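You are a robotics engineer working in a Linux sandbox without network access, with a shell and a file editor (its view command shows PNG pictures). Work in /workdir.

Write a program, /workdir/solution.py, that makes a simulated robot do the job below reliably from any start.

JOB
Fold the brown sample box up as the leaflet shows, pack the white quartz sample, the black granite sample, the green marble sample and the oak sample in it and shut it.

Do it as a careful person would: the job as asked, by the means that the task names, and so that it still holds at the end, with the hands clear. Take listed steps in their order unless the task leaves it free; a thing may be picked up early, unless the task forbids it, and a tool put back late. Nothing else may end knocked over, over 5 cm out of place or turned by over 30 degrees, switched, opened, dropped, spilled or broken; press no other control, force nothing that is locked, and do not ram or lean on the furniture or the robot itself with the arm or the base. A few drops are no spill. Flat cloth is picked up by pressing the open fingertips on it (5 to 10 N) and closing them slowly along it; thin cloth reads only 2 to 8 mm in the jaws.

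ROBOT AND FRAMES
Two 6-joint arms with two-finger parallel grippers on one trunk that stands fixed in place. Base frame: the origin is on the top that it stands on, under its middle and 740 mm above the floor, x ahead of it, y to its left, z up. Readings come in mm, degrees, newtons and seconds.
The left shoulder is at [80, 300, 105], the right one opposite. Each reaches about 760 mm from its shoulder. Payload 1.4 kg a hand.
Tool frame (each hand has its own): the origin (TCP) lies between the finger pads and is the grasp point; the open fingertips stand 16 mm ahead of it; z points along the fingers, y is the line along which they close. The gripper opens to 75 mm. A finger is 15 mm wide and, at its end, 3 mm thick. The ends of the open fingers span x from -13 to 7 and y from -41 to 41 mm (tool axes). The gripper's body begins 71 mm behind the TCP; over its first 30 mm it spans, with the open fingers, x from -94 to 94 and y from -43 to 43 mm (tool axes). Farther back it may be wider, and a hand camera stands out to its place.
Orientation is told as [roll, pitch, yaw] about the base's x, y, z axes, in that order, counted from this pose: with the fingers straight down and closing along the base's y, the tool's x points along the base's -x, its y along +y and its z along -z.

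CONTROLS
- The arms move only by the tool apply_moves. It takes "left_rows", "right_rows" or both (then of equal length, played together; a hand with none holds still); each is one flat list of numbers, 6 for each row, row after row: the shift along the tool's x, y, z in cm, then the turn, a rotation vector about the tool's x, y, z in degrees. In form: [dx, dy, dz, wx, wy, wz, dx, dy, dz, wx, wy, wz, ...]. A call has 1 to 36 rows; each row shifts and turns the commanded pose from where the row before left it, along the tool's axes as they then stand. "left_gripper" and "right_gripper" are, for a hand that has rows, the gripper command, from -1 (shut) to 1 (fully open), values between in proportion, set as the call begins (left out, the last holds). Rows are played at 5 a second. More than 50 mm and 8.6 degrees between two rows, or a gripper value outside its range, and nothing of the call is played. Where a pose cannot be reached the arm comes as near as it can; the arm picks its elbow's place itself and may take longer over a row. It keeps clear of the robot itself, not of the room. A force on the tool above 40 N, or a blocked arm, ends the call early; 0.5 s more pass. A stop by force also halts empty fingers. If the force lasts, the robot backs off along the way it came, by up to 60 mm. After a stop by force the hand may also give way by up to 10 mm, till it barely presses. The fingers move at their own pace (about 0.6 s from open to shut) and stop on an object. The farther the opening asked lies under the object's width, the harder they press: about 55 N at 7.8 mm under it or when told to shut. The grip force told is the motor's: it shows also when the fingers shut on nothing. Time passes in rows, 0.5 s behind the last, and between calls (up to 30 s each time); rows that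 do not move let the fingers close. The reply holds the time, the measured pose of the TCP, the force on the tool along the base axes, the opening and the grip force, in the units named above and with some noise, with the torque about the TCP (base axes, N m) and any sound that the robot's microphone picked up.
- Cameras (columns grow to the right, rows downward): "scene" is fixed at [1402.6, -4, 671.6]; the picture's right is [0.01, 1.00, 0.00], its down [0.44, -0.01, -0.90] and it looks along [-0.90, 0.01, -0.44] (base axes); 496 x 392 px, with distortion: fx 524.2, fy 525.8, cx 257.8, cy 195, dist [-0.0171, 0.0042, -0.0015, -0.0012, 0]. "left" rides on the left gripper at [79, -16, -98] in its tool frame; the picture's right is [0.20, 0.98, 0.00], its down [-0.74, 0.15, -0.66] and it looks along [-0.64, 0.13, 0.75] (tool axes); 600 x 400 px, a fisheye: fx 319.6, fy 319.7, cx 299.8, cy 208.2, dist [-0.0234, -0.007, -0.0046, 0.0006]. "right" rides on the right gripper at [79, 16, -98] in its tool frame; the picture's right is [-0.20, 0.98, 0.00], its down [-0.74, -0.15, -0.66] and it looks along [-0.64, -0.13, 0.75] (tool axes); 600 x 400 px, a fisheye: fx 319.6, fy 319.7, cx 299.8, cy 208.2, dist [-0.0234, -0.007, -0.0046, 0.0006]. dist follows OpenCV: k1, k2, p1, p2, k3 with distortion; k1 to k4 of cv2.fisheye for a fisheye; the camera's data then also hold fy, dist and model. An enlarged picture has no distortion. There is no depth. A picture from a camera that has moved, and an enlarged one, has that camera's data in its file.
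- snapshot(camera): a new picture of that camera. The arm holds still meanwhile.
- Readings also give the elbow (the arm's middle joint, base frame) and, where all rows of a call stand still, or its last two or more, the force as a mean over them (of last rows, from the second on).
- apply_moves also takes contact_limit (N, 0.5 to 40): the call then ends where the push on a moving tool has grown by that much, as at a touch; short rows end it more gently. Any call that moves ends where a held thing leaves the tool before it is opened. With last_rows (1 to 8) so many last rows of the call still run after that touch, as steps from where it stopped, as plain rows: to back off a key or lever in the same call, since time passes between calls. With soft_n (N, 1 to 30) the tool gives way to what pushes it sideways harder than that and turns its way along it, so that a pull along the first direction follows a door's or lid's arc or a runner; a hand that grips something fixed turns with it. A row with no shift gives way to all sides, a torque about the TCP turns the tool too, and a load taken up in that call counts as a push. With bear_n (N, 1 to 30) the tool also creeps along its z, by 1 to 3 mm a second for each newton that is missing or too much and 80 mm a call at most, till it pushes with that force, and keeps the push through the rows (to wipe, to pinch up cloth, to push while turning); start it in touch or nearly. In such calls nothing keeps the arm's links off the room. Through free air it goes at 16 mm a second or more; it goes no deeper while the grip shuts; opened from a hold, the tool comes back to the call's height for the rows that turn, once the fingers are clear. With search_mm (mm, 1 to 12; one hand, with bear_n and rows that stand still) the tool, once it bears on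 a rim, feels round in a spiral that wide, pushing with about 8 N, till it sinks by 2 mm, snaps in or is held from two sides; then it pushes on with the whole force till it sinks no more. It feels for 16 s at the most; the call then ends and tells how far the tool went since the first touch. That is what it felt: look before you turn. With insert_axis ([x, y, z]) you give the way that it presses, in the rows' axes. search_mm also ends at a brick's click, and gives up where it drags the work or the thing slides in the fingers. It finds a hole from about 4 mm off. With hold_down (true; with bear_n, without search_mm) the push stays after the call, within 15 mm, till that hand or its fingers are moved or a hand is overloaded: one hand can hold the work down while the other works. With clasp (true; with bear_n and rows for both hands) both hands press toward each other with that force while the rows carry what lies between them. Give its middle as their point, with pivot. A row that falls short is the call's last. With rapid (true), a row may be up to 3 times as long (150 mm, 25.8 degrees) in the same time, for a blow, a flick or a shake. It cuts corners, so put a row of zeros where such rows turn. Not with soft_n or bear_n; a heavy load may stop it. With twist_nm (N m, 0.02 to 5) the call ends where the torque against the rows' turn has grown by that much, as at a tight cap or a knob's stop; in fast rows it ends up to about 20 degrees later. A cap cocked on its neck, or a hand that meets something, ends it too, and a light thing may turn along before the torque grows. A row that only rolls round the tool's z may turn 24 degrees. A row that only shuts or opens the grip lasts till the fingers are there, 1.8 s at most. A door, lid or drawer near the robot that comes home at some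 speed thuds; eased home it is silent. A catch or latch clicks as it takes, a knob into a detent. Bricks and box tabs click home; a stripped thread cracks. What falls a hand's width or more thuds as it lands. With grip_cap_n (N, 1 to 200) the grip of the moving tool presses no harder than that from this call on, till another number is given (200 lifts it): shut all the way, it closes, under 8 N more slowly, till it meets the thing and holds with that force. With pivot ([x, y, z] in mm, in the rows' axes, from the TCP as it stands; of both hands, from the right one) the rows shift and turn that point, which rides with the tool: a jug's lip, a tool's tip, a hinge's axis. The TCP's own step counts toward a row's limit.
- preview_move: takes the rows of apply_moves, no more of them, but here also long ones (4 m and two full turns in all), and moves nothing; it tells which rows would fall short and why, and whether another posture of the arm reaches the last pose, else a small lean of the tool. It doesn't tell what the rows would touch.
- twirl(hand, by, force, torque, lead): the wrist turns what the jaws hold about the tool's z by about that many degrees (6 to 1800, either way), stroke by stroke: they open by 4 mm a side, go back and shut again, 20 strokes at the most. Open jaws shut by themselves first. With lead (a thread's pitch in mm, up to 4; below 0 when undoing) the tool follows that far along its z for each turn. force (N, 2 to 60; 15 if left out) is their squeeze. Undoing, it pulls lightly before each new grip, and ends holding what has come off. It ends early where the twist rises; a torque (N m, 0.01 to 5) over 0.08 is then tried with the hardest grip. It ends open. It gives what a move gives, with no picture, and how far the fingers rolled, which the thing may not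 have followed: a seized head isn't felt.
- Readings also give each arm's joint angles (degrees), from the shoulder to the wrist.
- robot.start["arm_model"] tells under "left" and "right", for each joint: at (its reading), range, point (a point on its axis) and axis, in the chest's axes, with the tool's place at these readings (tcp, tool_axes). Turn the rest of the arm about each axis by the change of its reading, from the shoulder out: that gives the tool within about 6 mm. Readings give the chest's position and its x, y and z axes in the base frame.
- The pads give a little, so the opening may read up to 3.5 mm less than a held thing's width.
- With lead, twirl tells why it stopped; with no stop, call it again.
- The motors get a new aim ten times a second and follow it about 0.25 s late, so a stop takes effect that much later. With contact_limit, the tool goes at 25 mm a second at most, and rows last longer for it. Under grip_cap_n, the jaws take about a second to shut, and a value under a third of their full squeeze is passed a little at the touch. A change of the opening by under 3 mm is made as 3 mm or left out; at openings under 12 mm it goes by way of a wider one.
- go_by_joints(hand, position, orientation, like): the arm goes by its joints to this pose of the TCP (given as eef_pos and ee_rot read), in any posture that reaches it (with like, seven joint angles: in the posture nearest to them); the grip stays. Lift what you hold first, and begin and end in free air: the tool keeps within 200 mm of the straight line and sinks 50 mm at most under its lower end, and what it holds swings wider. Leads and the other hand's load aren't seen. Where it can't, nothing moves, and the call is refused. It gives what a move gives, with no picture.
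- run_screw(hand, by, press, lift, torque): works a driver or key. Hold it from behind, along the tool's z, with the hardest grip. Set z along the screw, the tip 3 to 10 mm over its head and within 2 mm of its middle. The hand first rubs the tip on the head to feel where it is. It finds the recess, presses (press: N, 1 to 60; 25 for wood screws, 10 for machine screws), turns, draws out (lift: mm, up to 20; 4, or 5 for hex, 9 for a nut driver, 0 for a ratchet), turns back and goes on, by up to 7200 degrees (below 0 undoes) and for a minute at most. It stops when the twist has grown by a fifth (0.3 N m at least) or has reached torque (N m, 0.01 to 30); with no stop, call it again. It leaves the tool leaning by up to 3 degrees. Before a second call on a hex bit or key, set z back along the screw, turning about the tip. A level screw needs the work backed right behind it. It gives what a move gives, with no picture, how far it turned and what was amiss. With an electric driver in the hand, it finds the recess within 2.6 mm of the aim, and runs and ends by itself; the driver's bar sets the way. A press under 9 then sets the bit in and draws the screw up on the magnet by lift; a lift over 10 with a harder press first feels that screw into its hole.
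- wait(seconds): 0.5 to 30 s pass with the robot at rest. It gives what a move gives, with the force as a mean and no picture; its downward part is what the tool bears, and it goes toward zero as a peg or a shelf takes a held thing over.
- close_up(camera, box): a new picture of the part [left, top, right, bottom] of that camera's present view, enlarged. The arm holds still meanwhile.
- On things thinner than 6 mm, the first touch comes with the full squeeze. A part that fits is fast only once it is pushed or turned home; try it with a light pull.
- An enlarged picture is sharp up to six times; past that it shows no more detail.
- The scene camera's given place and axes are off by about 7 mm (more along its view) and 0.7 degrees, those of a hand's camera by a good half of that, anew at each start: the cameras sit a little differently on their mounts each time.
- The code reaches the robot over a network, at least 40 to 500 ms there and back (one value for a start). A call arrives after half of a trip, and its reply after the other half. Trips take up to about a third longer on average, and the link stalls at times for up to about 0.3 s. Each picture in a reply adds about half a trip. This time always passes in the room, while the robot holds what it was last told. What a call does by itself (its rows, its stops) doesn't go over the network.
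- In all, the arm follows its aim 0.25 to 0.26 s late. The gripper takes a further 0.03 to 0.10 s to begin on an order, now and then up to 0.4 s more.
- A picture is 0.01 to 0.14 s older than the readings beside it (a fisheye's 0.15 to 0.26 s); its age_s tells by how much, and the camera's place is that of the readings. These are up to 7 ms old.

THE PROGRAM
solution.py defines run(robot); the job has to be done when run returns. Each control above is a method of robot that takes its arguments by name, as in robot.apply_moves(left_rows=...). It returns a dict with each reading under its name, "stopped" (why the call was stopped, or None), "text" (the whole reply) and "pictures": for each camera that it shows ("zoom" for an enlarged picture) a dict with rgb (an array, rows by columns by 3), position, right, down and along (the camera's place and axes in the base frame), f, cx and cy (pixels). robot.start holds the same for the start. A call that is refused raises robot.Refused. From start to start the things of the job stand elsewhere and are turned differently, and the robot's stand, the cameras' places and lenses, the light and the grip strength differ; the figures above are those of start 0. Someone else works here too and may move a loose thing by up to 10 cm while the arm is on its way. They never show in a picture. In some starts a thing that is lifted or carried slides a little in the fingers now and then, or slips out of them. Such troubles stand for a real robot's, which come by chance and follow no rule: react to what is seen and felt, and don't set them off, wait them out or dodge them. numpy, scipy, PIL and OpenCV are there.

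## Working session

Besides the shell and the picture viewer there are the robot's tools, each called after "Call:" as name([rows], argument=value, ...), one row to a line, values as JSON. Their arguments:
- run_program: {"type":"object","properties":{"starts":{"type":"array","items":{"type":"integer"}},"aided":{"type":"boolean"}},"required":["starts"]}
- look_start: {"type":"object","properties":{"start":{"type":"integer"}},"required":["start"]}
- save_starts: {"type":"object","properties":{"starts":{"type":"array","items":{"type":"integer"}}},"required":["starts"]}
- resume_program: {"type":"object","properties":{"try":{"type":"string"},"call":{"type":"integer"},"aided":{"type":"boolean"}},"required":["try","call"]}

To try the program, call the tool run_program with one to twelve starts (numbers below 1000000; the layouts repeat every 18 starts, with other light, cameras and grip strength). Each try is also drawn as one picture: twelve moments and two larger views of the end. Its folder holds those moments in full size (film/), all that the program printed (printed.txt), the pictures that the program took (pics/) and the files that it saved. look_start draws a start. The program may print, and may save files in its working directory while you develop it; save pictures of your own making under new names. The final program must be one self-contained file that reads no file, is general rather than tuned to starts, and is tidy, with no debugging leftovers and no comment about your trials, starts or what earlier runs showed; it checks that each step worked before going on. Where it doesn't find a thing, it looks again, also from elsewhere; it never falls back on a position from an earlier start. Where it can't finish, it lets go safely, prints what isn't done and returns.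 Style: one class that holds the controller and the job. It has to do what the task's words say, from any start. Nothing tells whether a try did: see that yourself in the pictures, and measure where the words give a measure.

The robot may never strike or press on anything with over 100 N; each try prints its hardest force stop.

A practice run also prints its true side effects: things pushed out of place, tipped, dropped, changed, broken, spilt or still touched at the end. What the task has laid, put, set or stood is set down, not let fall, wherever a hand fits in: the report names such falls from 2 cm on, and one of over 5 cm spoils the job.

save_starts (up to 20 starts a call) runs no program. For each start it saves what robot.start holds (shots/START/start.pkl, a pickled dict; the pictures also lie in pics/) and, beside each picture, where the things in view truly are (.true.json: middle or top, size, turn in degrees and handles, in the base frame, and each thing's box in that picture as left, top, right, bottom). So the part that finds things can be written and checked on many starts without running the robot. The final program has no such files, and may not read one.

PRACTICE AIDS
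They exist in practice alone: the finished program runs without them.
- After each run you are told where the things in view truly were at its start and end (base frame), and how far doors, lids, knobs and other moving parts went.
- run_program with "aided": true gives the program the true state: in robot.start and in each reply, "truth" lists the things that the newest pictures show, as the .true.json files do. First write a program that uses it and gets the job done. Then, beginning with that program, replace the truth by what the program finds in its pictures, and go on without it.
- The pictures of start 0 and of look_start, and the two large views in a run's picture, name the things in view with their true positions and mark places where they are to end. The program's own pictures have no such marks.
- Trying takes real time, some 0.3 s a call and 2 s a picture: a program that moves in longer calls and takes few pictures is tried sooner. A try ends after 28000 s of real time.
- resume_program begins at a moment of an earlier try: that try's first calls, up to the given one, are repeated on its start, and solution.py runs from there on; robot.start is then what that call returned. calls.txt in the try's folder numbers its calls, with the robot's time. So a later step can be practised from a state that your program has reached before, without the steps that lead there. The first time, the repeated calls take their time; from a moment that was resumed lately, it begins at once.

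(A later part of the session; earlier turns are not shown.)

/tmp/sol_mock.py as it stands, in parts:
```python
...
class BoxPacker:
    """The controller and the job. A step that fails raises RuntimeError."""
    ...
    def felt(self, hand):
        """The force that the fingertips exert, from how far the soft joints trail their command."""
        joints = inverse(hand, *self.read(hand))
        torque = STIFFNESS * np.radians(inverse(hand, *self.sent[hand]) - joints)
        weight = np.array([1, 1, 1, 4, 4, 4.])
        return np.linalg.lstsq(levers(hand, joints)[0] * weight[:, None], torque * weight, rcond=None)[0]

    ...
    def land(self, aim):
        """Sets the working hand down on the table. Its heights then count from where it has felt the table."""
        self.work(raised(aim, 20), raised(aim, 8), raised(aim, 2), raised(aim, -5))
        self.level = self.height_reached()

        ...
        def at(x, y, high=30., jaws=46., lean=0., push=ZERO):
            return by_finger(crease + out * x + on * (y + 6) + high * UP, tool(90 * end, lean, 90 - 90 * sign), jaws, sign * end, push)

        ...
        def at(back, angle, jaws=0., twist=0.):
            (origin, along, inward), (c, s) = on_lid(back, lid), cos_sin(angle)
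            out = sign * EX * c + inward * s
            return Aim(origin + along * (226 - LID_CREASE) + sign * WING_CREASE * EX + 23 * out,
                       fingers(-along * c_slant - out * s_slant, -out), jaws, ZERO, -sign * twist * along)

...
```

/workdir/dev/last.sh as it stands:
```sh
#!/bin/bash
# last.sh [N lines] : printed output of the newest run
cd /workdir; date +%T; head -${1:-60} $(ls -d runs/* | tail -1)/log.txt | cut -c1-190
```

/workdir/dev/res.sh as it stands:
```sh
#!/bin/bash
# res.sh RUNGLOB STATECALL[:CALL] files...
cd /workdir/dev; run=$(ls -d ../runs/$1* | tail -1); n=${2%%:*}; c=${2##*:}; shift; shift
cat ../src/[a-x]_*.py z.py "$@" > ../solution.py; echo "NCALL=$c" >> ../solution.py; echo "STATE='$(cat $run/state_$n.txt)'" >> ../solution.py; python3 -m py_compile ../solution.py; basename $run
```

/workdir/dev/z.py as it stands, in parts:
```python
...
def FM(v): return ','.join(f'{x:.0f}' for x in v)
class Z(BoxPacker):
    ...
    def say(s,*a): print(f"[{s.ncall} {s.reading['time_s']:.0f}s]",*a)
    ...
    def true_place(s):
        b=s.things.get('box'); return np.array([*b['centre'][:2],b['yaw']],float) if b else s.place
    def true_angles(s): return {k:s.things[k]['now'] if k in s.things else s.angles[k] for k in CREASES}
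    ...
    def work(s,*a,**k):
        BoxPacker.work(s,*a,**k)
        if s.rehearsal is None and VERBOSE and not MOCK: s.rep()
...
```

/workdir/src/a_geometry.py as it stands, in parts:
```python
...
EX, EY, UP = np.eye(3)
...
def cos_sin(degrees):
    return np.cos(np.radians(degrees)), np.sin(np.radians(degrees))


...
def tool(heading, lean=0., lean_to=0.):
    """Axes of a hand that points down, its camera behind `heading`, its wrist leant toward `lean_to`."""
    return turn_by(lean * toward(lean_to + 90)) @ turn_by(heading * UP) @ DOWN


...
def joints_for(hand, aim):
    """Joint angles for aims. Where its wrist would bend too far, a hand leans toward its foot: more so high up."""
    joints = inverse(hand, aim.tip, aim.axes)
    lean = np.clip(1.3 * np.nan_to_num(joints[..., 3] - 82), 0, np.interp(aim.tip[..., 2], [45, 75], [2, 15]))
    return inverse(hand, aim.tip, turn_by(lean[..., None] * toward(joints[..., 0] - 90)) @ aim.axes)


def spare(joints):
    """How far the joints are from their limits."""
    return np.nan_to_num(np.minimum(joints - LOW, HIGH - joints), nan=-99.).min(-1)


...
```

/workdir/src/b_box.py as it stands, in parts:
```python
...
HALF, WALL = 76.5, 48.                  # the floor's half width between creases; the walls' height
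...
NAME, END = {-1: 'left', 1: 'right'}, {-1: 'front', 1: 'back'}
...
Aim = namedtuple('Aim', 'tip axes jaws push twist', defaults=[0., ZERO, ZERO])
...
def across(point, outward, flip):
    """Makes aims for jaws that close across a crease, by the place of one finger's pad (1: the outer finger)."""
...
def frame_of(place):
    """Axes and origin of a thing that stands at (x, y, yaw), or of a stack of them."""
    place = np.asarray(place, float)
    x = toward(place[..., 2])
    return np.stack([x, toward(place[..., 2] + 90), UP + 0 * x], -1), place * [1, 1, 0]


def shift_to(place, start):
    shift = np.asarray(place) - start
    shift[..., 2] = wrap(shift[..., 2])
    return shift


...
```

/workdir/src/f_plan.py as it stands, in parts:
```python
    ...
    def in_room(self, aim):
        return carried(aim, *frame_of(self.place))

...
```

```bash
cd /workdir; cat > dev/e49.py <<'EOF'
VERBOSE=False; STAY=True; STEPS=1
class Z(Z):
    def fold_side(s,sign,flip):
        if s.rehearsal is not None: return BoxPacker.fold_side(s,sign,flip)
        name=f'{NAME[sign]} side'; bias=shift_to(s.place,s.true_place()); B=frame_of(s.place)[0]; az=90-90*sign; out=sign*EX; N=7
        def aim(kind,far,high,lean,push=(0,0)):
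            p=sign*HALF*EX+far*out+high*UP; F=push[0]*out+push[1]*UP
            if kind=='pad': return across(sign*HALF*EX,out,flip)(far,high,40,lean,push)
            if kind=='back': return Aim(p+3*out,tool(az+90*flip,lean,az),0.,F)
            if kind=='edge': return Aim(p+8*out,tool(az,lean,az),0.,F)
            if kind=='taper': return Aim(p+8*out,tool(az+180,lean,az),0.,F)
        for kind,l0,k in (('pad',6,1),('pad',6,.4),('back',0,1),('back',-10,.5),('back',10,.5),('edge',0,1),('edge',-6,1),('edge',4,.3),('taper',10,.5),('taper',25,.5),('pad',6,1)):
            s.level=0.; at=partial(aim,kind)
            if spare(joints_for(s.worker,s.in_room(at(WALL,5,l0)))).min()<3: s.say('skip',kind); continue
            s.work(at(WALL+9,30,l0),still=2); s.place=s.true_place()+bias
            s.land(at(WALL+9,0,l0)); o=[f'set {s.true_angles()[name]:.1f} lvl {s.level:.1f}']
            s.work(at(WALL+9,0,l0,(0,-3)),at(WALL-1,0,l0,(-N/2,-3)),at(WALL-2,0,l0,(-N,-3)))
            try:
              for a in (4,7,10,13,16,19,22):
                c,sn=cos_sin(a); L=a*.31
                s.work(at((WALL-2)*c+1.5*sn,WALL*sn,l0-a*k,(-N*c-L*sn,L*c-N*sn)),mm=4); t=s.true_angles()[name]; o.append(f'{t:.0f}[{FM((s.felt(s.worker)@B*[sign,1,1])[::2])}]')
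                if t<2.5 and a>4: break
            except RuntimeError as t: o.append(str(t))
            s.say('T',kind,l0,k,*o)
            s.work(at(WALL-4,20,l0,(-2,0)),at(WALL+9,30,l0),mm=9)
        s.work(at(30,80,0))
EOF
grep -h "DO" runs/083_start46/log.txt | head -3; dev/res.sh 083_start46 29 e49.py
```

```text
[29 79s] DO fold the left side up  right (1,) room 23 hold 25,0,2 z-44,44,-79 up-0,62
[53 135s] DO fold the left side up  right (1,) room 23 hold 25,0,2 z-44,44,-79 up-0,62
[77 197s] DO fold the left side up  right (1,) room 24 hold 25,0,2 z-44,44,-79 up-0,62
083_start46
```

Call:
resume_program(try="083_start46", call=29, aided=true)

```text
start 46: the program ran to its end; ended at 219 s after 97 calls; force stops 0; side effects: none; picture: runs/095_start46/film.png
truly, at the start (base frame, mm): brown sample box middle [245.0, -124.0, 2.0], turned 178.0 degrees; white quartz sample middle [502.0, 89.0, 14.0], turned 172.0 degrees; brown sample box inside top [245.0, -126.0, 3.0], turned 178.0 degrees; black granite sample middle [429.0, 191.0, 14.0], turned 172.0 degrees; green marble sample middle [422.0, 95.0, 14.0], turned 180.0 degrees; oak sample middle [509.0, 185.0, 14.0], turned 173.0 degrees; brown sample box left lid wing middle [327.0, -327.0, 2.0], turned to 0.0 degrees (shut 90.0, open 0.0); brown sample box left back ear middle [341.0, -228.0, 2.0], turned to 0.0 degrees (shut 90.0, open 0.0); brown sample box lid middle [237.0, -320.0, 2.0], turned to 0.0 degrees (shut 90.0, open 0.0); blue sample tray middle [465.0, 140.0, 6.0], turned 176.0 degrees; brown sample box back wall middle [241.0, -225.0, 2.0], turned to -0.0 degrees (shut 90.0, open 0.0); brown sample box left side middle [345.0, -128.0, 2.0], turned to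 -0.0 degrees (shut 90.0, open 0.0); brown sample box lid flap middle [233.0, -411.0, 2.0], turned to 0.0 degrees (shut 90.0, open 0.0); red t-shirt middle [184.0, 425.0, 34.0], its own corners (two of the hem, then the upper outer ends) [[221.0, 431.0, 1.0], [173.0, 397.0, 1.0], [140.0, 336.0, 1.0], [189.0, 491.0, 1.0]], the middle of its top edge [157.0, 403.0, 60.0], 17% lying open; brown sample box right lid wing middle [146.0, -320.0, 2.0], turned to 0.0 degrees (shut 90.0, open 0.0); brown sample box right back ear middle [140.0, -220.0, 2.0], turned to 0.0 degrees (shut 90.0, open 0.0)
truly, at the end (base frame, mm): brown sample box middle [246.0, -125.0, 2.0], turned 178.0 degrees; white quartz sample middle [502.0, 89.0, 14.0], turned 172.0 degrees; brown sample box inside top [246.0, -127.0, 3.0], turned 178.0 degrees; black granite sample middle [429.0, 191.0, 14.0], turned 172.0 degrees; green marble sample middle [422.0, 95.0, 14.0], turned 180.0 degrees; oak sample middle [509.0, 185.0, 14.0], turned 173.0 degrees; brown sample box left side middle [345.0, -130.0, 10.0], turned to 21.8 degrees (shut 90.0, open 0.0); brown sample box left front ear middle [349.0, -27.0, 10.0], turned to -0.0 degrees (shut 90.0, open 0.0); brown sample box left back ear middle [340.0, -230.0, 10.0], turned to 0.0 degrees (shut 90.0, open 0.0); brown sample box front wall middle [250.0, -25.0, 2.0], turned to 0.0 degrees (shut 90.0, open 0.0); brown sample box back wall middle [242.0, -226.0, 2.0], turned to 0.0 degrees (shut 90.0, open 0.0); brown sample box wall top middle [251.0, 3.0, 2.0], turned to -0.0 degrees (shut 90.0, open 0.0); brown sample box right side middle [145.0, -121.0, 2.0], turned to 0.1 degrees (shut 90.0, open 0.0); brown sample box inner wall middle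 [252.0, 30.0, 2.0], turned to -0.0 degrees (shut 90.0, open 0.0); brown sample box right front ear middle [150.0, -19.0, 2.0], turned to 0.0 degrees (shut 90.0, open 0.0); brown sample box right back ear middle [141.0, -221.0, 2.0], turned to 0.1 degrees (shut 90.0, open 0.0)
truly, parts that move: brown sample box left lid wing turns from 90 (shut) to 0 (open) degrees: 0 at the start, 0 to 0 on the way, 0 at the end; brown sample box left back ear turns from 90 (shut) to 0 (open) degrees: 0 at the start, 0 to 0.1 on the way, 0 at the end; brown sample box lid turns from 90 (shut) to 0 (open) degrees: 0 at the start, 0 to 0 on the way, 0 at the end; brown sample box back wall turns from 90 (shut) to 0 (open) degrees: -0 at the start, -0 to 0.1 on the way, 0 at the end; brown sample box left side turns from 90 (shut) to 0 (open) degrees: -0 at the start, -0 to 47.7 on the way, 21.8 at the end; brown sample box lid flap turns from 90 (shut) to 0 (open) degrees: 0 at the start, 0 to 0 on the way, 0 at the end; brown sample box right lid wing turns from 90 (shut) to 0 (open) degrees: 0 at the start, 0 to 0 on the way, 0 at the end; brown sample box right back ear turns from 90 (shut) to 0 (open) degrees: 0 at the start, 0 to 0.1 on the way, 0.1 at the end
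END {'fold the left side up': 1} after fold the left side up
```

```bash
cd /workdir; dev/last.sh 50 | grep -v "  row" | cut -c1-220
```

```text
11:27:58
[29 79s] STEP fold the left side up 2 cpu 0
[29 79s] DO fold the left side up  right (1,) room 11 hold 25,0,2 z-44,44,-79 up-0,62
[32 84s] track at 245,-124,178 err -3,-6,-0 s0.56/315 l0.38/164
[35 94s] track at 245,-125,178 err -3,-5,-0 r0.34/116
[42 104s] T pad 6 1 set 0.0 lvl 2.2 3[-7,2] 7[-7,2] 9[-7,3] 0[-2,2]
[49 113s] T pad 6 0.4 set 0.0 lvl 2.7 3[-6,1] 7[-7,2] 0[-1,1]
[59 125s] T back 0 1 set 0.5 lvl 0.3 2[-7,1] 6[-7,1] 8[-7,2] 11[-7,3] 14[-8,3] 0[-2,1]
[68 137s] T back -10 0.5 set 0.0 lvl 0.7 2[-7,1] 6[-7,1] 9[-7,2] 12[-7,2] 0[-2,2]
[76 147s] T back 10 0.5 set 0.0 lvl 0.7 2[-6,1] 6[-6,1] 8[-7,2] 0[-2,2]
[87 163s] T edge 0 1 set 0.2 lvl 0.5 3[-7,1] 7[-7,1] 9[-7,1] 12[-7,2] 15[-8,2] 18[-8,2] 23[-8,1]
[98 176s] T edge -6 1 set 5.3 lvl 1.2 10[-7,-0] 13[-7,-0] 16[-7,0] 19[-7,1] 22[-7,1] 25[-7,1] 28[-7,1]
[109 190s] T edge 4 0.3 set 9.6 lvl 0.7 15[-7,-0] 19[-7,-0] 23[-7,-0] 26[-7,0] 29[-7,1] 35[-7,0] 43[-8,-1]
[110 192s] skip taper
[110 192s] skip taper
[120 206s] T pad 6 1 set 11.3 lvl 4.7 25[-6,-1] 30[-6,-1] 34[-5,-1] 36[-5,-0] 40[-5,-1] 44[-5,-1] 48[-5,-1]
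[126 218s] track at 246,-125,178 err -3,-6,-0 s0.48/325 r0.32/249 LS 82/22
[126 218s] measure True 2 s0.48/325 r0.32/247 LS 21
[126 218s] inspect at 246,-125,178 err -3,-6,-0 s0.48/325 r0.32/247 LS 21/22
[126 218s] STEP fold the left side up 2 cpu 7
[126 218s] END cpu 7
```

```bash
cd /workdir; wc -l src/*; cat src/a_geometry.py src/b_box.py
```

```text
   209 src/a_geometry.py
   289 src/b_box.py
   190 src/c_pictures.py
   113 src/d_motion.py
   334 src/e_see.py
   228 src/f_plan.py
   317 src/g_fold.py
   224 src/h_job.py
  1904 total
"""Folds a flat mailer box as its leaflet shows, packs four samples in it and shuts it.

Lengths are in mm, angles in degrees, forces in N. Points are in the base frame unless they are said
to be in the box's frame: origin in the middle of its floor, X to its right, Y toward its lid.
"""
import re
from collections import Counter, namedtuple
from contextlib import suppress
from functools import partial, reduce
from itertools import product

import cv2
import numpy as np
from scipy import ndimage, optimize
from scipy.spatial.transform import Rotation

# ------------------------------------------------------------------------------------ geometry

EX, EY, UP = np.eye(3)
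ZERO = np.zeros(3)
DOWN = np.diag([-1., 1., -1.])


def cos_sin(degrees):
    return np.cos(np.radians(degrees)), np.sin(np.radians(degrees))


def wrap(degrees):
    return (degrees + 180) % 360 - 180


def length(vectors):
    return np.sqrt(dot(vectors, vectors))


def dot(a, b):
    return np.einsum('...i,...i', a, b)


def toward(azimuth):
    c, s = cos_sin(azimuth)
    return np.stack([c, s, 0 * c], -1)


def azimuth_of(vector):
    return np.degrees(np.arctan2(vector[..., 1], vector[..., 0]))


def turn_by(vectors):
    if np.ndim(vectors) == 1:
        return cv2.Rodrigues(np.radians(vectors))[0]
    return Rotation.from_rotvec(np.radians(vectors).reshape(-1, 3)).as_matrix().reshape(*vectors.shape, 3)


def turn_of(axes):
    return np.degrees(Rotation.from_matrix(axes).as_rotvec())


def tool(heading, lean=0., lean_to=0.):
    """Axes of a hand that points down, its camera behind `heading`, its wrist leant toward `lean_to`."""
    return turn_by(lean * toward(lean_to + 90)) @ turn_by(heading * UP) @ DOWN


def fingers(along, edge):
    """Axes of a hand whose fingers point `along`, with their straight edge toward `edge`."""
    x = edge - along * (edge @ along)
    x = x / length(x)
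    return np.stack([x, np.cross(along, x), along], 1)


# ------------------------------------------------------------------------------------ the arms

HANDS = ('left', 'right')
OTHER = {'left': 'right', 'right': 'left'}
SIDE = {'left': 1, 'right': -1}
FOOT = {hand: np.array([60., 300. * SIDE[hand], 105.]) for hand in HANDS}
LOW = np.array([-148., -88., 2., -88., -88., -118.])
HIGH = np.array([148., 118., 175., 88., 88., 118.])
STIFFNESS = np.array([80., 80., 80., 10., 10., 10.])          # N m / rad
UPPER_ARM, FOREARM, FOREARM_BEND, WRIST_LINK = 264., 252.24, 13.76, 74.
FULL_GRIP = 200.
TIP = np.array([-3., 0., 16.])                                # the fingertips' middle, from the TCP
WRIST_TO_TIP = np.array([44., 0., 166.3]) + TIP


def links(hand, joints):
    """Origins [..., 5, 3] and axes [..., 5, 3, 3] of foot, upper arm, forearm, wrist and fingertips."""
    swing, q2, q3, q4, q5, q6 = np.moveaxis(joints, -1, 0)
    out, side = toward(swing), toward(swing + 90)

    def pitched(angle):
        c, s = cos_sin(angle[..., None])
        return np.stack([c * out - s * UP, side, s * out + c * UP], -1)

    foot, upper, fore, wrist = map(pitched, (0 * q2, q2, q2 + q3 - FOREARM_BEND, q2 + q3 + q4))
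    (c5, s5), (c6, s6) = cos_sin(q5[..., None]), cos_sin(q6[..., None])
    across = c5 * side - s5 * wrist[..., 2]
    tip = np.stack([c6 * wrist[..., 0] + s6 * across, c6 * across - s6 * wrist[..., 0],
                    c5 * wrist[..., 2] + s5 * side], -1)
    steps = [FOOT[hand] + 0 * out, 20 * out, UPPER_ARM * upper[..., 2],
             FOREARM * fore[..., 2] + WRIST_LINK * wrist[..., 2], tip @ WRIST_TO_TIP]
    return np.cumsum(np.stack(steps, -2), -2), np.stack([foot, upper, fore, wrist, tip], -3)


def forward(hand, joints):
    origins, axes = links(hand, joints)
    return origins[..., 4, :], axes[..., 4, :, :]


def inverse(hand, tip, axes):
    """Joint angles for a pose of the fingertips; not a number where it lies beyond the arm's length."""
    wrist = tip - axes @ WRIST_TO_TIP - FOOT[hand]
    swing = azimuth_of(wrist)
    out, side, x, z = toward(swing), toward(swing + 90), axes[..., 0], axes[..., 2]
    pitch = np.degrees(np.arctan2(dot(z, out), z[..., 2]))
    pitch = (pitch + 45) % 360 - 45
    c, s = cos_sin(pitch)
    far, high = dot(wrist, out) - WRIST_LINK * s - 20, wrist[..., 2] - WRIST_LINK * c
    cosine = (far ** 2 + high ** 2 - UPPER_ARM ** 2 - FOREARM ** 2) / (2 * UPPER_ARM * FOREARM)
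    bend = np.arccos(np.where(abs(cosine) <= 1, cosine, np.nan))
    q2 = np.degrees(np.arctan2(far, high) - np.arctan2(FOREARM * np.sin(bend), UPPER_ARM + FOREARM * np.cos(bend)))
    q3 = np.degrees(bend) + FOREARM_BEND
    level = c[..., None] * out - s[..., None] * UP
    q5 = np.degrees(np.arcsin(np.clip(dot(z, side), -1, 1)))
    q6 = np.degrees(np.arctan2(dot(np.cross(level, x), z), dot(level, x)))
    return np.stack([swing, q2, q3, pitch - q2 - q3, q5, q6], -1)


def joints_for(hand, aim):
    """Joint angles for aims. Where its wrist would bend too far, a hand leans toward its foot: more so high up."""
    joints = inverse(hand, aim.tip, aim.axes)
    lean = np.clip(1.3 * np.nan_to_num(joints[..., 3] - 82), 0, np.interp(aim.tip[..., 2], [45, 75], [2, 15]))
    return inverse(hand, aim.tip, turn_by(lean[..., None] * toward(joints[..., 0] - 90)) @ aim.axes)


def spare(joints):
    """How far the joints are from their limits."""
    return np.nan_to_num(np.minimum(joints - LOW, HIGH - joints), nan=-99.).min(-1)


def levers(hand, joints):
    """Joint torques (N m) for each newton of push at the fingertips, and for each N m of twist."""
    origins, axes = links(hand, joints)
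    points = origins[..., [0, 1, 2, 3, 3, 3], :]
    points[..., 3, :] -= WRIST_LINK * axes[..., 3, :, 2]
    side = axes[..., 0, :, 1]
    about = np.stack([axes[..., 0, :, 2], side, side, side, -axes[..., 3, :, 0], axes[..., 4, :, 2]], -2)
    return np.cross(about, origins[..., 4:, :] - points) / 1000, about


def bent(hand, joints, push, twist):
    """The joint angles to ask for, so that the soft arm stands at `joints` while it pushes and twists."""
    per_push, per_twist = levers(hand, joints)
    return joints + np.degrees((dot(per_push, push[..., None, :]) + dot(per_twist, twist[..., None, :])) / STIFFNESS)


# An arm's bulk as balls: link, middle in that link's axes, radius. The fingers' balls come last.
BULK = np.array(
    [(0, 0, 0, z, 56) for z in (-65, 0)]
    + [(1, 0, 0, z, 42) for z in (60, 115, 170, 220, 264)]
    + [(2, -55 + 55 * t, 0, 25 + 227 * t, 37) for t in np.linspace(0, .85, 6)]
    + [(3, 0, 0, -74, 48)] + [(3, x, 0, 0, 42) for x in (-65, -25, 15)]
    + [(4, -41, 0, -145, 33)] + [(4, x, y, -102, 24) for x in (-72, -41, -10) for y in (-22, 22)]
    + [(4, 40, -8, -110, 17), (4, 82, -16, -116, 19)]
    + [(4, x, y * (r - 5), z, r) for x, z, r in ((0, -6, 6), (0, -28, 9), (0, -56, 12), (-25, -30, 9), (-52, -58, 12))
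       for y in (-1, 1)], float)
RADII = BULK[:, 4]
FIRST_FOREARM, FIRST_WRIST, FIRST_HAND, FIRST_FINGER = 7, 13, 17, len(BULK) - 10
TABLE_WEIGHT = np.where(np.arange(len(BULK)) < FIRST_FINGER, 1, 3)      # fingers have to come close to the table
TABLE_GRACE = np.where(BULK[:, 3] == -6, 99, 0)
POLE_RADIUS, POLE_FOOT_RADIUS, POLE_FOOT_HEIGHT = 28., 50., 95.
KEEP_OFF = np.array([(0, 0, 35, 65)] + [(x, side * y, z, radius) for side in (1, -1)
                                        for x, y, z, radius in ((60, 300, 90, 78), (72, 220, 40, 40), (72, 380, 40, 40))], float)


def hand_balls(hand, tip, axes, jaws):
    """Middles [..., ball, 3] of the balls that make up a hand."""
    local = BULK[FIRST_HAND:, 1:4] * [1, SIDE[hand], 1]
    apart = np.sign(local * EY) * (np.arange(FIRST_HAND, len(BULK)) >= FIRST_FINGER)[:, None] / 2
    return tip[..., None, :] + (local + apart * np.asarray(jaws)[..., None, None]) @ np.swapaxes(axes, -1, -2)


def balls(hand, joints, jaws):
    """Middles [..., ball, 3] of the balls that make up an arm."""
    origins, axes = links(hand, np.nan_to_num(joints))
    parts = [origins[..., link, None, :] + BULK[BULK[:, 0] == link, 1:4] @ np.swapaxes(axes[..., link, :, :], -1, -2)
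             for link in range(4)]
    return np.concatenate(parts + [hand_balls(hand, origins[..., 4, :], axes[..., 4, :, :], jaws)], -2)


def gap_between(a, radii_a, b, radii_b):
    """The least gap between two sets of balls."""
    square = dot(a, a)[..., :, None] + dot(b, b)[..., None, :] - 2 * a @ np.swapaxes(b, -1, -2)
    return (np.sqrt(np.maximum(square, 0)) - radii_a[:, None] - radii_b).min((-1, -2))


def gap_between_arms(a, b):
    return gap_between(a[..., FIRST_FOREARM:, :], RADII[FIRST_FOREARM:], b[..., FIRST_FOREARM:, :], RADII[FIRST_FOREARM:])


def gap_to_robot(middles, pole=POLE_RADIUS):
    """An arm's least gap to the camera pole, to the zones that the robot keeps its hands out of, and to its own upper arm."""
    return np.min([(length(middles[..., 2:, :2]) - pole - RADII[2:]).min(-1),
                   gap_between(middles[..., FIRST_WRIST:, :], RADII[FIRST_WRIST:], KEEP_OFF[:, :3], KEEP_OFF[:, 3]),
                   gap_between(middles[..., FIRST_HAND:, :], RADII[FIRST_HAND:] + 4, middles[..., 2:FIRST_FOREARM, :], RADII[2:FIRST_FOREARM])], 0)


def gap_to_table(middles):
    return ((middles[..., 2] - RADII) * TABLE_WEIGHT + TABLE_GRACE)[..., 2:].min(-1)


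# ------------------------------------------------------------------------------------ the box

CARD = 3.
HALF, WALL = 76.5, 48.                  # the floor's half width between creases; the walls' height
EAR_CREASE, TOP_CREASE, INNER_CREASE = 73.2, -124.5, -131.2
LID_CREASE, FLAP_CREASE, WING_CREASE = 124.5, 267.7, 71.8
FRONT_END, TAB_END, FLAP_END = -175.5, -178.7, 307.
NAME, END = {-1: 'left', 1: 'right'}, {-1: 'front', 1: 'back'}
FRONT = -90
Panel = namedtuple('Panel', 'parent crease outward outline')


def mirrored(half):
    return half + [(-x, y) for x, y in reversed(half)]


def flat_panels():
    """Each panel of the flat blank: what it hangs on, a point of that crease, its way outward, its outline."""
    panels = {
        'floor': Panel(None, None, None, mirrored([(HALF, -HALF), (HALF, HALF)])),
        'front wall': Panel('floor', (0, -HALF), -EY, mirrored([(75.5, TOP_CREASE), (75.5, -HALF)])),
        'wall top': Panel('front wall', (0, TOP_CREASE), -EY, mirrored([(72.5, INNER_CREASE), (72.5, TOP_CREASE)])),
        'inner wall': Panel('wall top', (0, INNER_CREASE), -EY, mirrored([
            (26, FRONT_END), (26, TAB_END), (58, TAB_END), (58, FRONT_END), (71.7, FRONT_END), (71.7, INNER_CREASE)])),
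        'back wall': Panel('floor', (0, HALF), EY, mirrored([(75.5, HALF), (75.5, LID_CREASE)])),
        'lid': Panel('back wall', (0, LID_CREASE), EY, mirrored([(WING_CREASE, LID_CREASE), (WING_CREASE, FLAP_CREASE)])),
        'lid flap': Panel('lid', (0, FLAP_CREASE), EY, mirrored([(66, FLAP_CREASE), (55, FLAP_END)]))}
    for sign, name in NAME.items():
        def outline(*points):
            return [(sign * x, y) for x, y in points[::sign]]

        side = f'{name} side'
        panels[side] = Panel('floor', (sign * HALF, 0), sign * EX, outline(
            (HALF, -EAR_CREASE), (124.3, -EAR_CREASE), (124.3, EAR_CREASE), (HALF, EAR_CREASE)))
        panels[f'{name} front ear'] = Panel(side, (0, -EAR_CREASE), -EY, outline(
            (78.5, -131.7), (111, -131.7), (122.4, -113), (122.4, -EAR_CREASE), (78.5, -EAR_CREASE)))
        panels[f'{name} back ear'] = Panel(side, (0, EAR_CREASE), EY, outline(
            (78.5, EAR_CREASE), (122.4, EAR_CREASE), (122.4, 110), (113, 129.3), (78.5, 129.3)))
        panels[f'{name} lid wing'] = Panel('lid', (sign * WING_CREASE, 0), sign * EX, outline(
            (WING_CREASE, 131.5), (84, 134), (101, 152), (111, 176), (111, 245), (WING_CREASE, 259)))
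    return panels


PANELS = flat_panels()
CREASES = [name for name in PANELS if name != 'floor']
POINT_OWNERS = [name for name, panel in PANELS.items() for _ in range(2 * len(panel.outline) + 1)]
LOCKED = {'front wall': 90, 'wall top': 85, 'inner wall': 95,
          **{f'{name} {part}': 89 for name in NAME.values() for part in ('side', 'front ear')}}


def hangs_on(name, creases):
    return name in creases or name != 'floor' and hangs_on(PANELS[name].parent, creases)


def folded(angles):
    """For each panel the turn and the shift that take it from the flat blank to its place in the box's frame."""
    places = {'floor': (np.eye(3), ZERO)}
    for name in CREASES:
        panel = PANELS[name]
        point = np.array([*panel.crease, CARD / 2])
        turn = turn_by(angles[name] * np.array([panel.outward[1], -panel.outward[0], 0]))
        axes, shift = places[panel.parent]
        places[name] = axes @ turn, axes @ (point - turn @ point) + shift
    return places


def card_points(angles):
    """Points spread over the card: where they lie on the flat blank, and where they are in the box's frame."""
    flat, places = [], folded(angles)
    for name, panel in PANELS.items():
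        corners = np.array([(x, y, CARD / 2) for x, y in panel.outline])
        flat.append(np.vstack([corners, (corners + np.roll(corners, 1, 0)) / 2, corners.mean(0)]))
    return np.vstack(flat), np.vstack([points @ places[name][0].T + places[name][1] for name, points in zip(PANELS, flat)])


def on_strip(wall, bend, along):
    """How far out and how high a point on the outside of the inner wall is, from the front wall's crease."""
    parts = np.array([(WALL, wall), (TOP_CREASE - INNER_CREASE, wall + min(bend, 90)), (along, wall + bend), (CARD / 2, wall + bend - 90)])
    c, s = cos_sin(parts[:, 1])
    return parts[:, 0] @ c, parts[:, 0] @ s + CARD / 2


def on_lid(back, lid):
    """For these angles of the back wall and the lid: the middle of the lid's crease, and the ways along and into it."""
    c, s = cos_sin(back)
    origin = np.array([0, HALF + WALL * c, CARD / 2 + WALL * s])
    c, s = cos_sin(back + lid)
    return origin, np.array([0, c, s]), np.array([0, -s, c])


def gap_to_box(middles, radii, angles, names=PANELS):
    """The least gap between balls, given in the box's frame, and these panels."""
    places, gaps = folded(angles), []
    for name in names:
        axes, shift = places[name]
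        outline = np.array(PANELS[name].outline)
        flat = (middles - shift) @ axes
        beyond = flat - np.clip(flat, [*outline.min(0), 0], [*outline.max(0), CARD])
        gaps.append((length(beyond) - radii).min(-1))
    return np.min(gaps, 0)


# A pose of the fingertips, with the force and the torque (N m) that they exert and the opening of the jaws.
Aim = namedtuple('Aim', 'tip axes jaws push twist', defaults=[0., ZERO, ZERO])


def raised(aim, by):
    return Aim(aim.tip + by * UP, aim.axes, aim.jaws)


def drawn_back(aim, by):
    return Aim(aim.tip - by * aim.axes[:, 2], aim.axes, aim.jaws)


def by_finger(point, axes, jaws, finger, push=ZERO):
    """The aim that puts the pad of one finger (1 or -1 along the tool's y) on a point."""
    lever = axes[:, 1] * finger * jaws / 2
    return Aim(point - lever, axes, jaws, push, np.cross(lever, push) / 1000)


def across(point, outward, flip):
    """Makes aims for jaws that close across a crease, by the place of one finger's pad (1: the outer finger)."""
    azimuth = azimuth_of(outward)

    def aim(far, high, jaws, lean=0., push=(0, 0), finger=1):
        return by_finger(point + far * outward + high * UP, tool(azimuth + 90 * flip, lean, azimuth), jaws,
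                         -flip * finger, push[0] * outward + push[1] * UP)
    return aim


def swept(at, radius, angle, lean, along, lift):
    """The aim of a pad on the edge of a strip at this angle, that pushes along the strip and lifts it."""
    c, s = cos_sin(angle)
    return at(radius * c + 1.5 * s, (radius + 2) * s * (1 - .1 * s ** 2), 40, lean, (-along * c - lift * s, lift * c - along * s))


def on_wall(wall, way, lean, jaws=0., tilt=0.):
    """The grip on the wall that lies toward the azimuth `wall`, with the box tipped back by `tilt`."""
    turn, hinge, along = turn_by(-tilt * EX), HALF * EY, wall + 90 * way
    tip = toward(wall) * (HALF + jaws / 4 if wall != FRONT else HALF - CARD) + 15 * toward(along) + 22 * UP
    return Aim(hinge + turn @ (tip - hinge), turn @ tool(along + 180, lean, along), jaws)


def behind_lid(heading, back, lid, far=105., off=2., push=ZERO):
    """The aim of a finger on the lid's outside."""
    origin, along, inward = on_lid(back, lid)
    return Aim(origin + far * along - off * inward, tool(heading, np.interp(back + lid, [100, 160], [36, 25]), 90), 0., push)


def stacked(aims):
    return Aim(*(np.array(field, float) for field in zip(*aims)))


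def picked(aims, index):
    return Aim(*(field[index] for field in aims))


def carried(aim, axes, origin):
    """Aims that are given in a frame, told in the frame outside."""
    def turned(vectors):
        return dot(axes, vectors[..., None, :])

    return Aim(turned(aim.tip) + origin, axes @ aim.axes, aim.jaws, turned(aim.push), turned(aim.twist))


def frame_of(place):
    """Axes and origin of a thing that stands at (x, y, yaw), or of a stack of them."""
    place = np.asarray(place, float)
    x = toward(place[..., 2])
    return np.stack([x, toward(place[..., 2] + 90), UP + 0 * x], -1), place * [1, 1, 0]


def shift_to(place, start):
    shift = np.asarray(place) - start
    shift[..., 2] = wrap(shift[..., 2])
    return shift


def apart(places, place):
    """How far the box's walls have to go between places."""
    return length(shift_to(places, place) * [1, 1, 2.])


def bulk(hand, aim):
    """How far an aim is from the joints' limits, and the arm's balls, as it stands and as it is asked to."""
    joints = joints_for(hand, aim)
    asked = bent(hand, np.nan_to_num(joints), aim.push, aim.twist)
    return np.minimum(spare(joints), spare(asked)), balls(hand, joints, aim.jaws), balls(hand, asked, aim.jaws)


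def clear_of_box(aims, angles):
    """The least gap between the box and either hand at these aims, leaving out the very fingertips."""
    kept = BULK[FIRST_HAND:, 3] != -6
    return np.min([gap_to_box(hand_balls(hand, aims.tip, aims.axes, aims.jaws)[..., kept, :], RADII[FIRST_HAND:][kept], angles)
                   for hand in HANDS], 0)


def presses(points, force, angles, high=2.):
    """Ways [way, aim] for a hand to hold the card down at one of these points."""
    aims = [Aim(np.array([*point, high]), tool(heading, lean, to), 0., -force * UP) for point in points
            for heading in range(0, 360, 45) for lean in (12, 26, 38) for to in range(0, 360, 45)]
    ways = stacked([stacked([raised(aim, 92 - high * .9), raised(aim, 8), raised(aim, -2), aim]) for aim in aims])
    return picked(ways, clear_of_box(ways, angles)[:, -1] > 4)


def lid_way(heading, angles, last):
    """The aims of a finger that gets behind the lid, raises the back wall by it and bends the lid over to this angle."""
    back, lid = angles['back wall'], min(angles['lid'], last - 10)
    approach = ((185, 5), (160, 22), (135, 14)) if back + lid < 40 else ((135, 45), (130, 28), (125, 14))
    return ([behind_lid(heading, back, lid, far, off) for far, off in approach]
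            + [behind_lid(heading, back + t * (90 - back), lid, 130 - 12 * t, 10 - 8 * t) for t in np.linspace(.2, 1, 5)]
            + [behind_lid(heading, 90, angle, push=-UP * angle / 70) for angle in np.linspace(lid, last, 7)[1:]])


def lid_lifts(angles):
    """Ways [way, aim] to hold the lid ajar."""
    return stacked([stacked(lid_way(heading, angles, 70)) for heading in (0, 180)])


def bearing(hold, push):
    """A hold that also bears against the other hand's push, as far as its own pressure lets it."""
    return hold._replace(push=hold.push + push * [1, 1, 0] * hold.push[..., 2:] / 25)


def drawn_in(hand, outward):
    """A hand held high and near its foot, swung outward by this angle."""
    azimuth = SIDE[hand] * outward
    return Aim(FOOT[hand] * [1, 1, 0] + 235 * toward(azimuth) + 235 * UP, tool(azimuth, 24, azimuth + 180), 75.)


REST = {hand: drawn_in(hand, 25) for hand in HANDS}

# ------------------------------------------------------------------------------------ the samples

SAMPLE, SAMPLE_HEIGHT, TRAY_FLOOR, GRIP_HEIGHT = 45., 20., 4., 6.
SLOTS = {'white quartz': (-30, 32), 'black granite': (30, 32), 'green marble': (-30, -26), 'oak': (30, -26)}
PICK_LEANS = (-12, 0, 12, 24)

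# ------------------------------------------------------------------------------------ the table

LEAST, FAIR, ENOUGH, AMPLE = 3., 9., 14., 40.                 # room to make do with, to stay for, to plan with, of no more use
CELL = 10.
CELLS = np.stack(np.meshgrid(np.arange(-300, 901, CELL), np.arange(-800, 801, CELL), 0., indexing='ij'), -1)[:, :, 0]
LOW_THINGS, TALL_THINGS = 30., 280.                           # how high they are taken to be
MOUNTS = np.array([(0, 0, POLE_FOOT_RADIUS)] + [(60, side * y, radius) for side in (1, -1) for y, radius in ((225, 45), (300, 56), (375, 45))])
PLACES = np.stack(np.meshgrid(np.arange(140, 501, 20.), np.arange(-300, 301, 20.), np.arange(-180, 180, 10.), indexing='ij'), -1)


def distances_to(cells):
    """For each cell of the table's map, how far it is from the marked cells; below zero within them."""
    if not cells.any():
        return np.full(cells.shape, 999.)
    return CELL * (ndimage.distance_transform_edt(~cells) - ndimage.distance_transform_edt(cells) + cells - .5)


def largest_patch(cells):
    """The largest group of marked cells, with its gaps and bays filled."""
    labels, patch = ndimage.label(ndimage.binary_closing(cells, np.ones((3, 3)), 2))[0], np.zeros(cells.shape, np.uint8)
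    if labels.any():
        corners = np.argwhere(labels.T == 1 + np.bincount(labels.ravel())[1:].argmax())
        cv2.fillConvexPoly(patch, cv2.convexHull(corners.astype(np.int32)), 1)
    return patch > 0


def looked_up(field, points):
    index = ((points[..., :2] - CELLS[0, 0, :2]) / CELL + .5).astype(int)
    return field[index[..., 0].clip(0, field.shape[0] - 1), index[..., 1].clip(0, field.shape[1] - 1)]


# A step of the job: the manoeuvre, its styles for each hand, the ways to hold the box for it (from the box's angles),
# and the angles that it should leave, each with the least that will do, or None where that is not measured.
Step = namedtuple('Step', 'words script styles holds result sample', defaults=[None])
MOST_TRIES = 5
Plan = namedtuple('Plan', 'step angles aims holds')
Choice = namedtuple('Choice', 'room hand style aims hold')


def is_done(step, angles):
    return all(angles[name] >= least for name, (_, least) in step.result.items() if least is not None)


def either_hand(*choices):
    return dict.fromkeys(HANDS, list(product(*choices)))


def after(angles, step):
    return {**angles, **{name: angle for name, (angle, _) in step.result.items()}}
```

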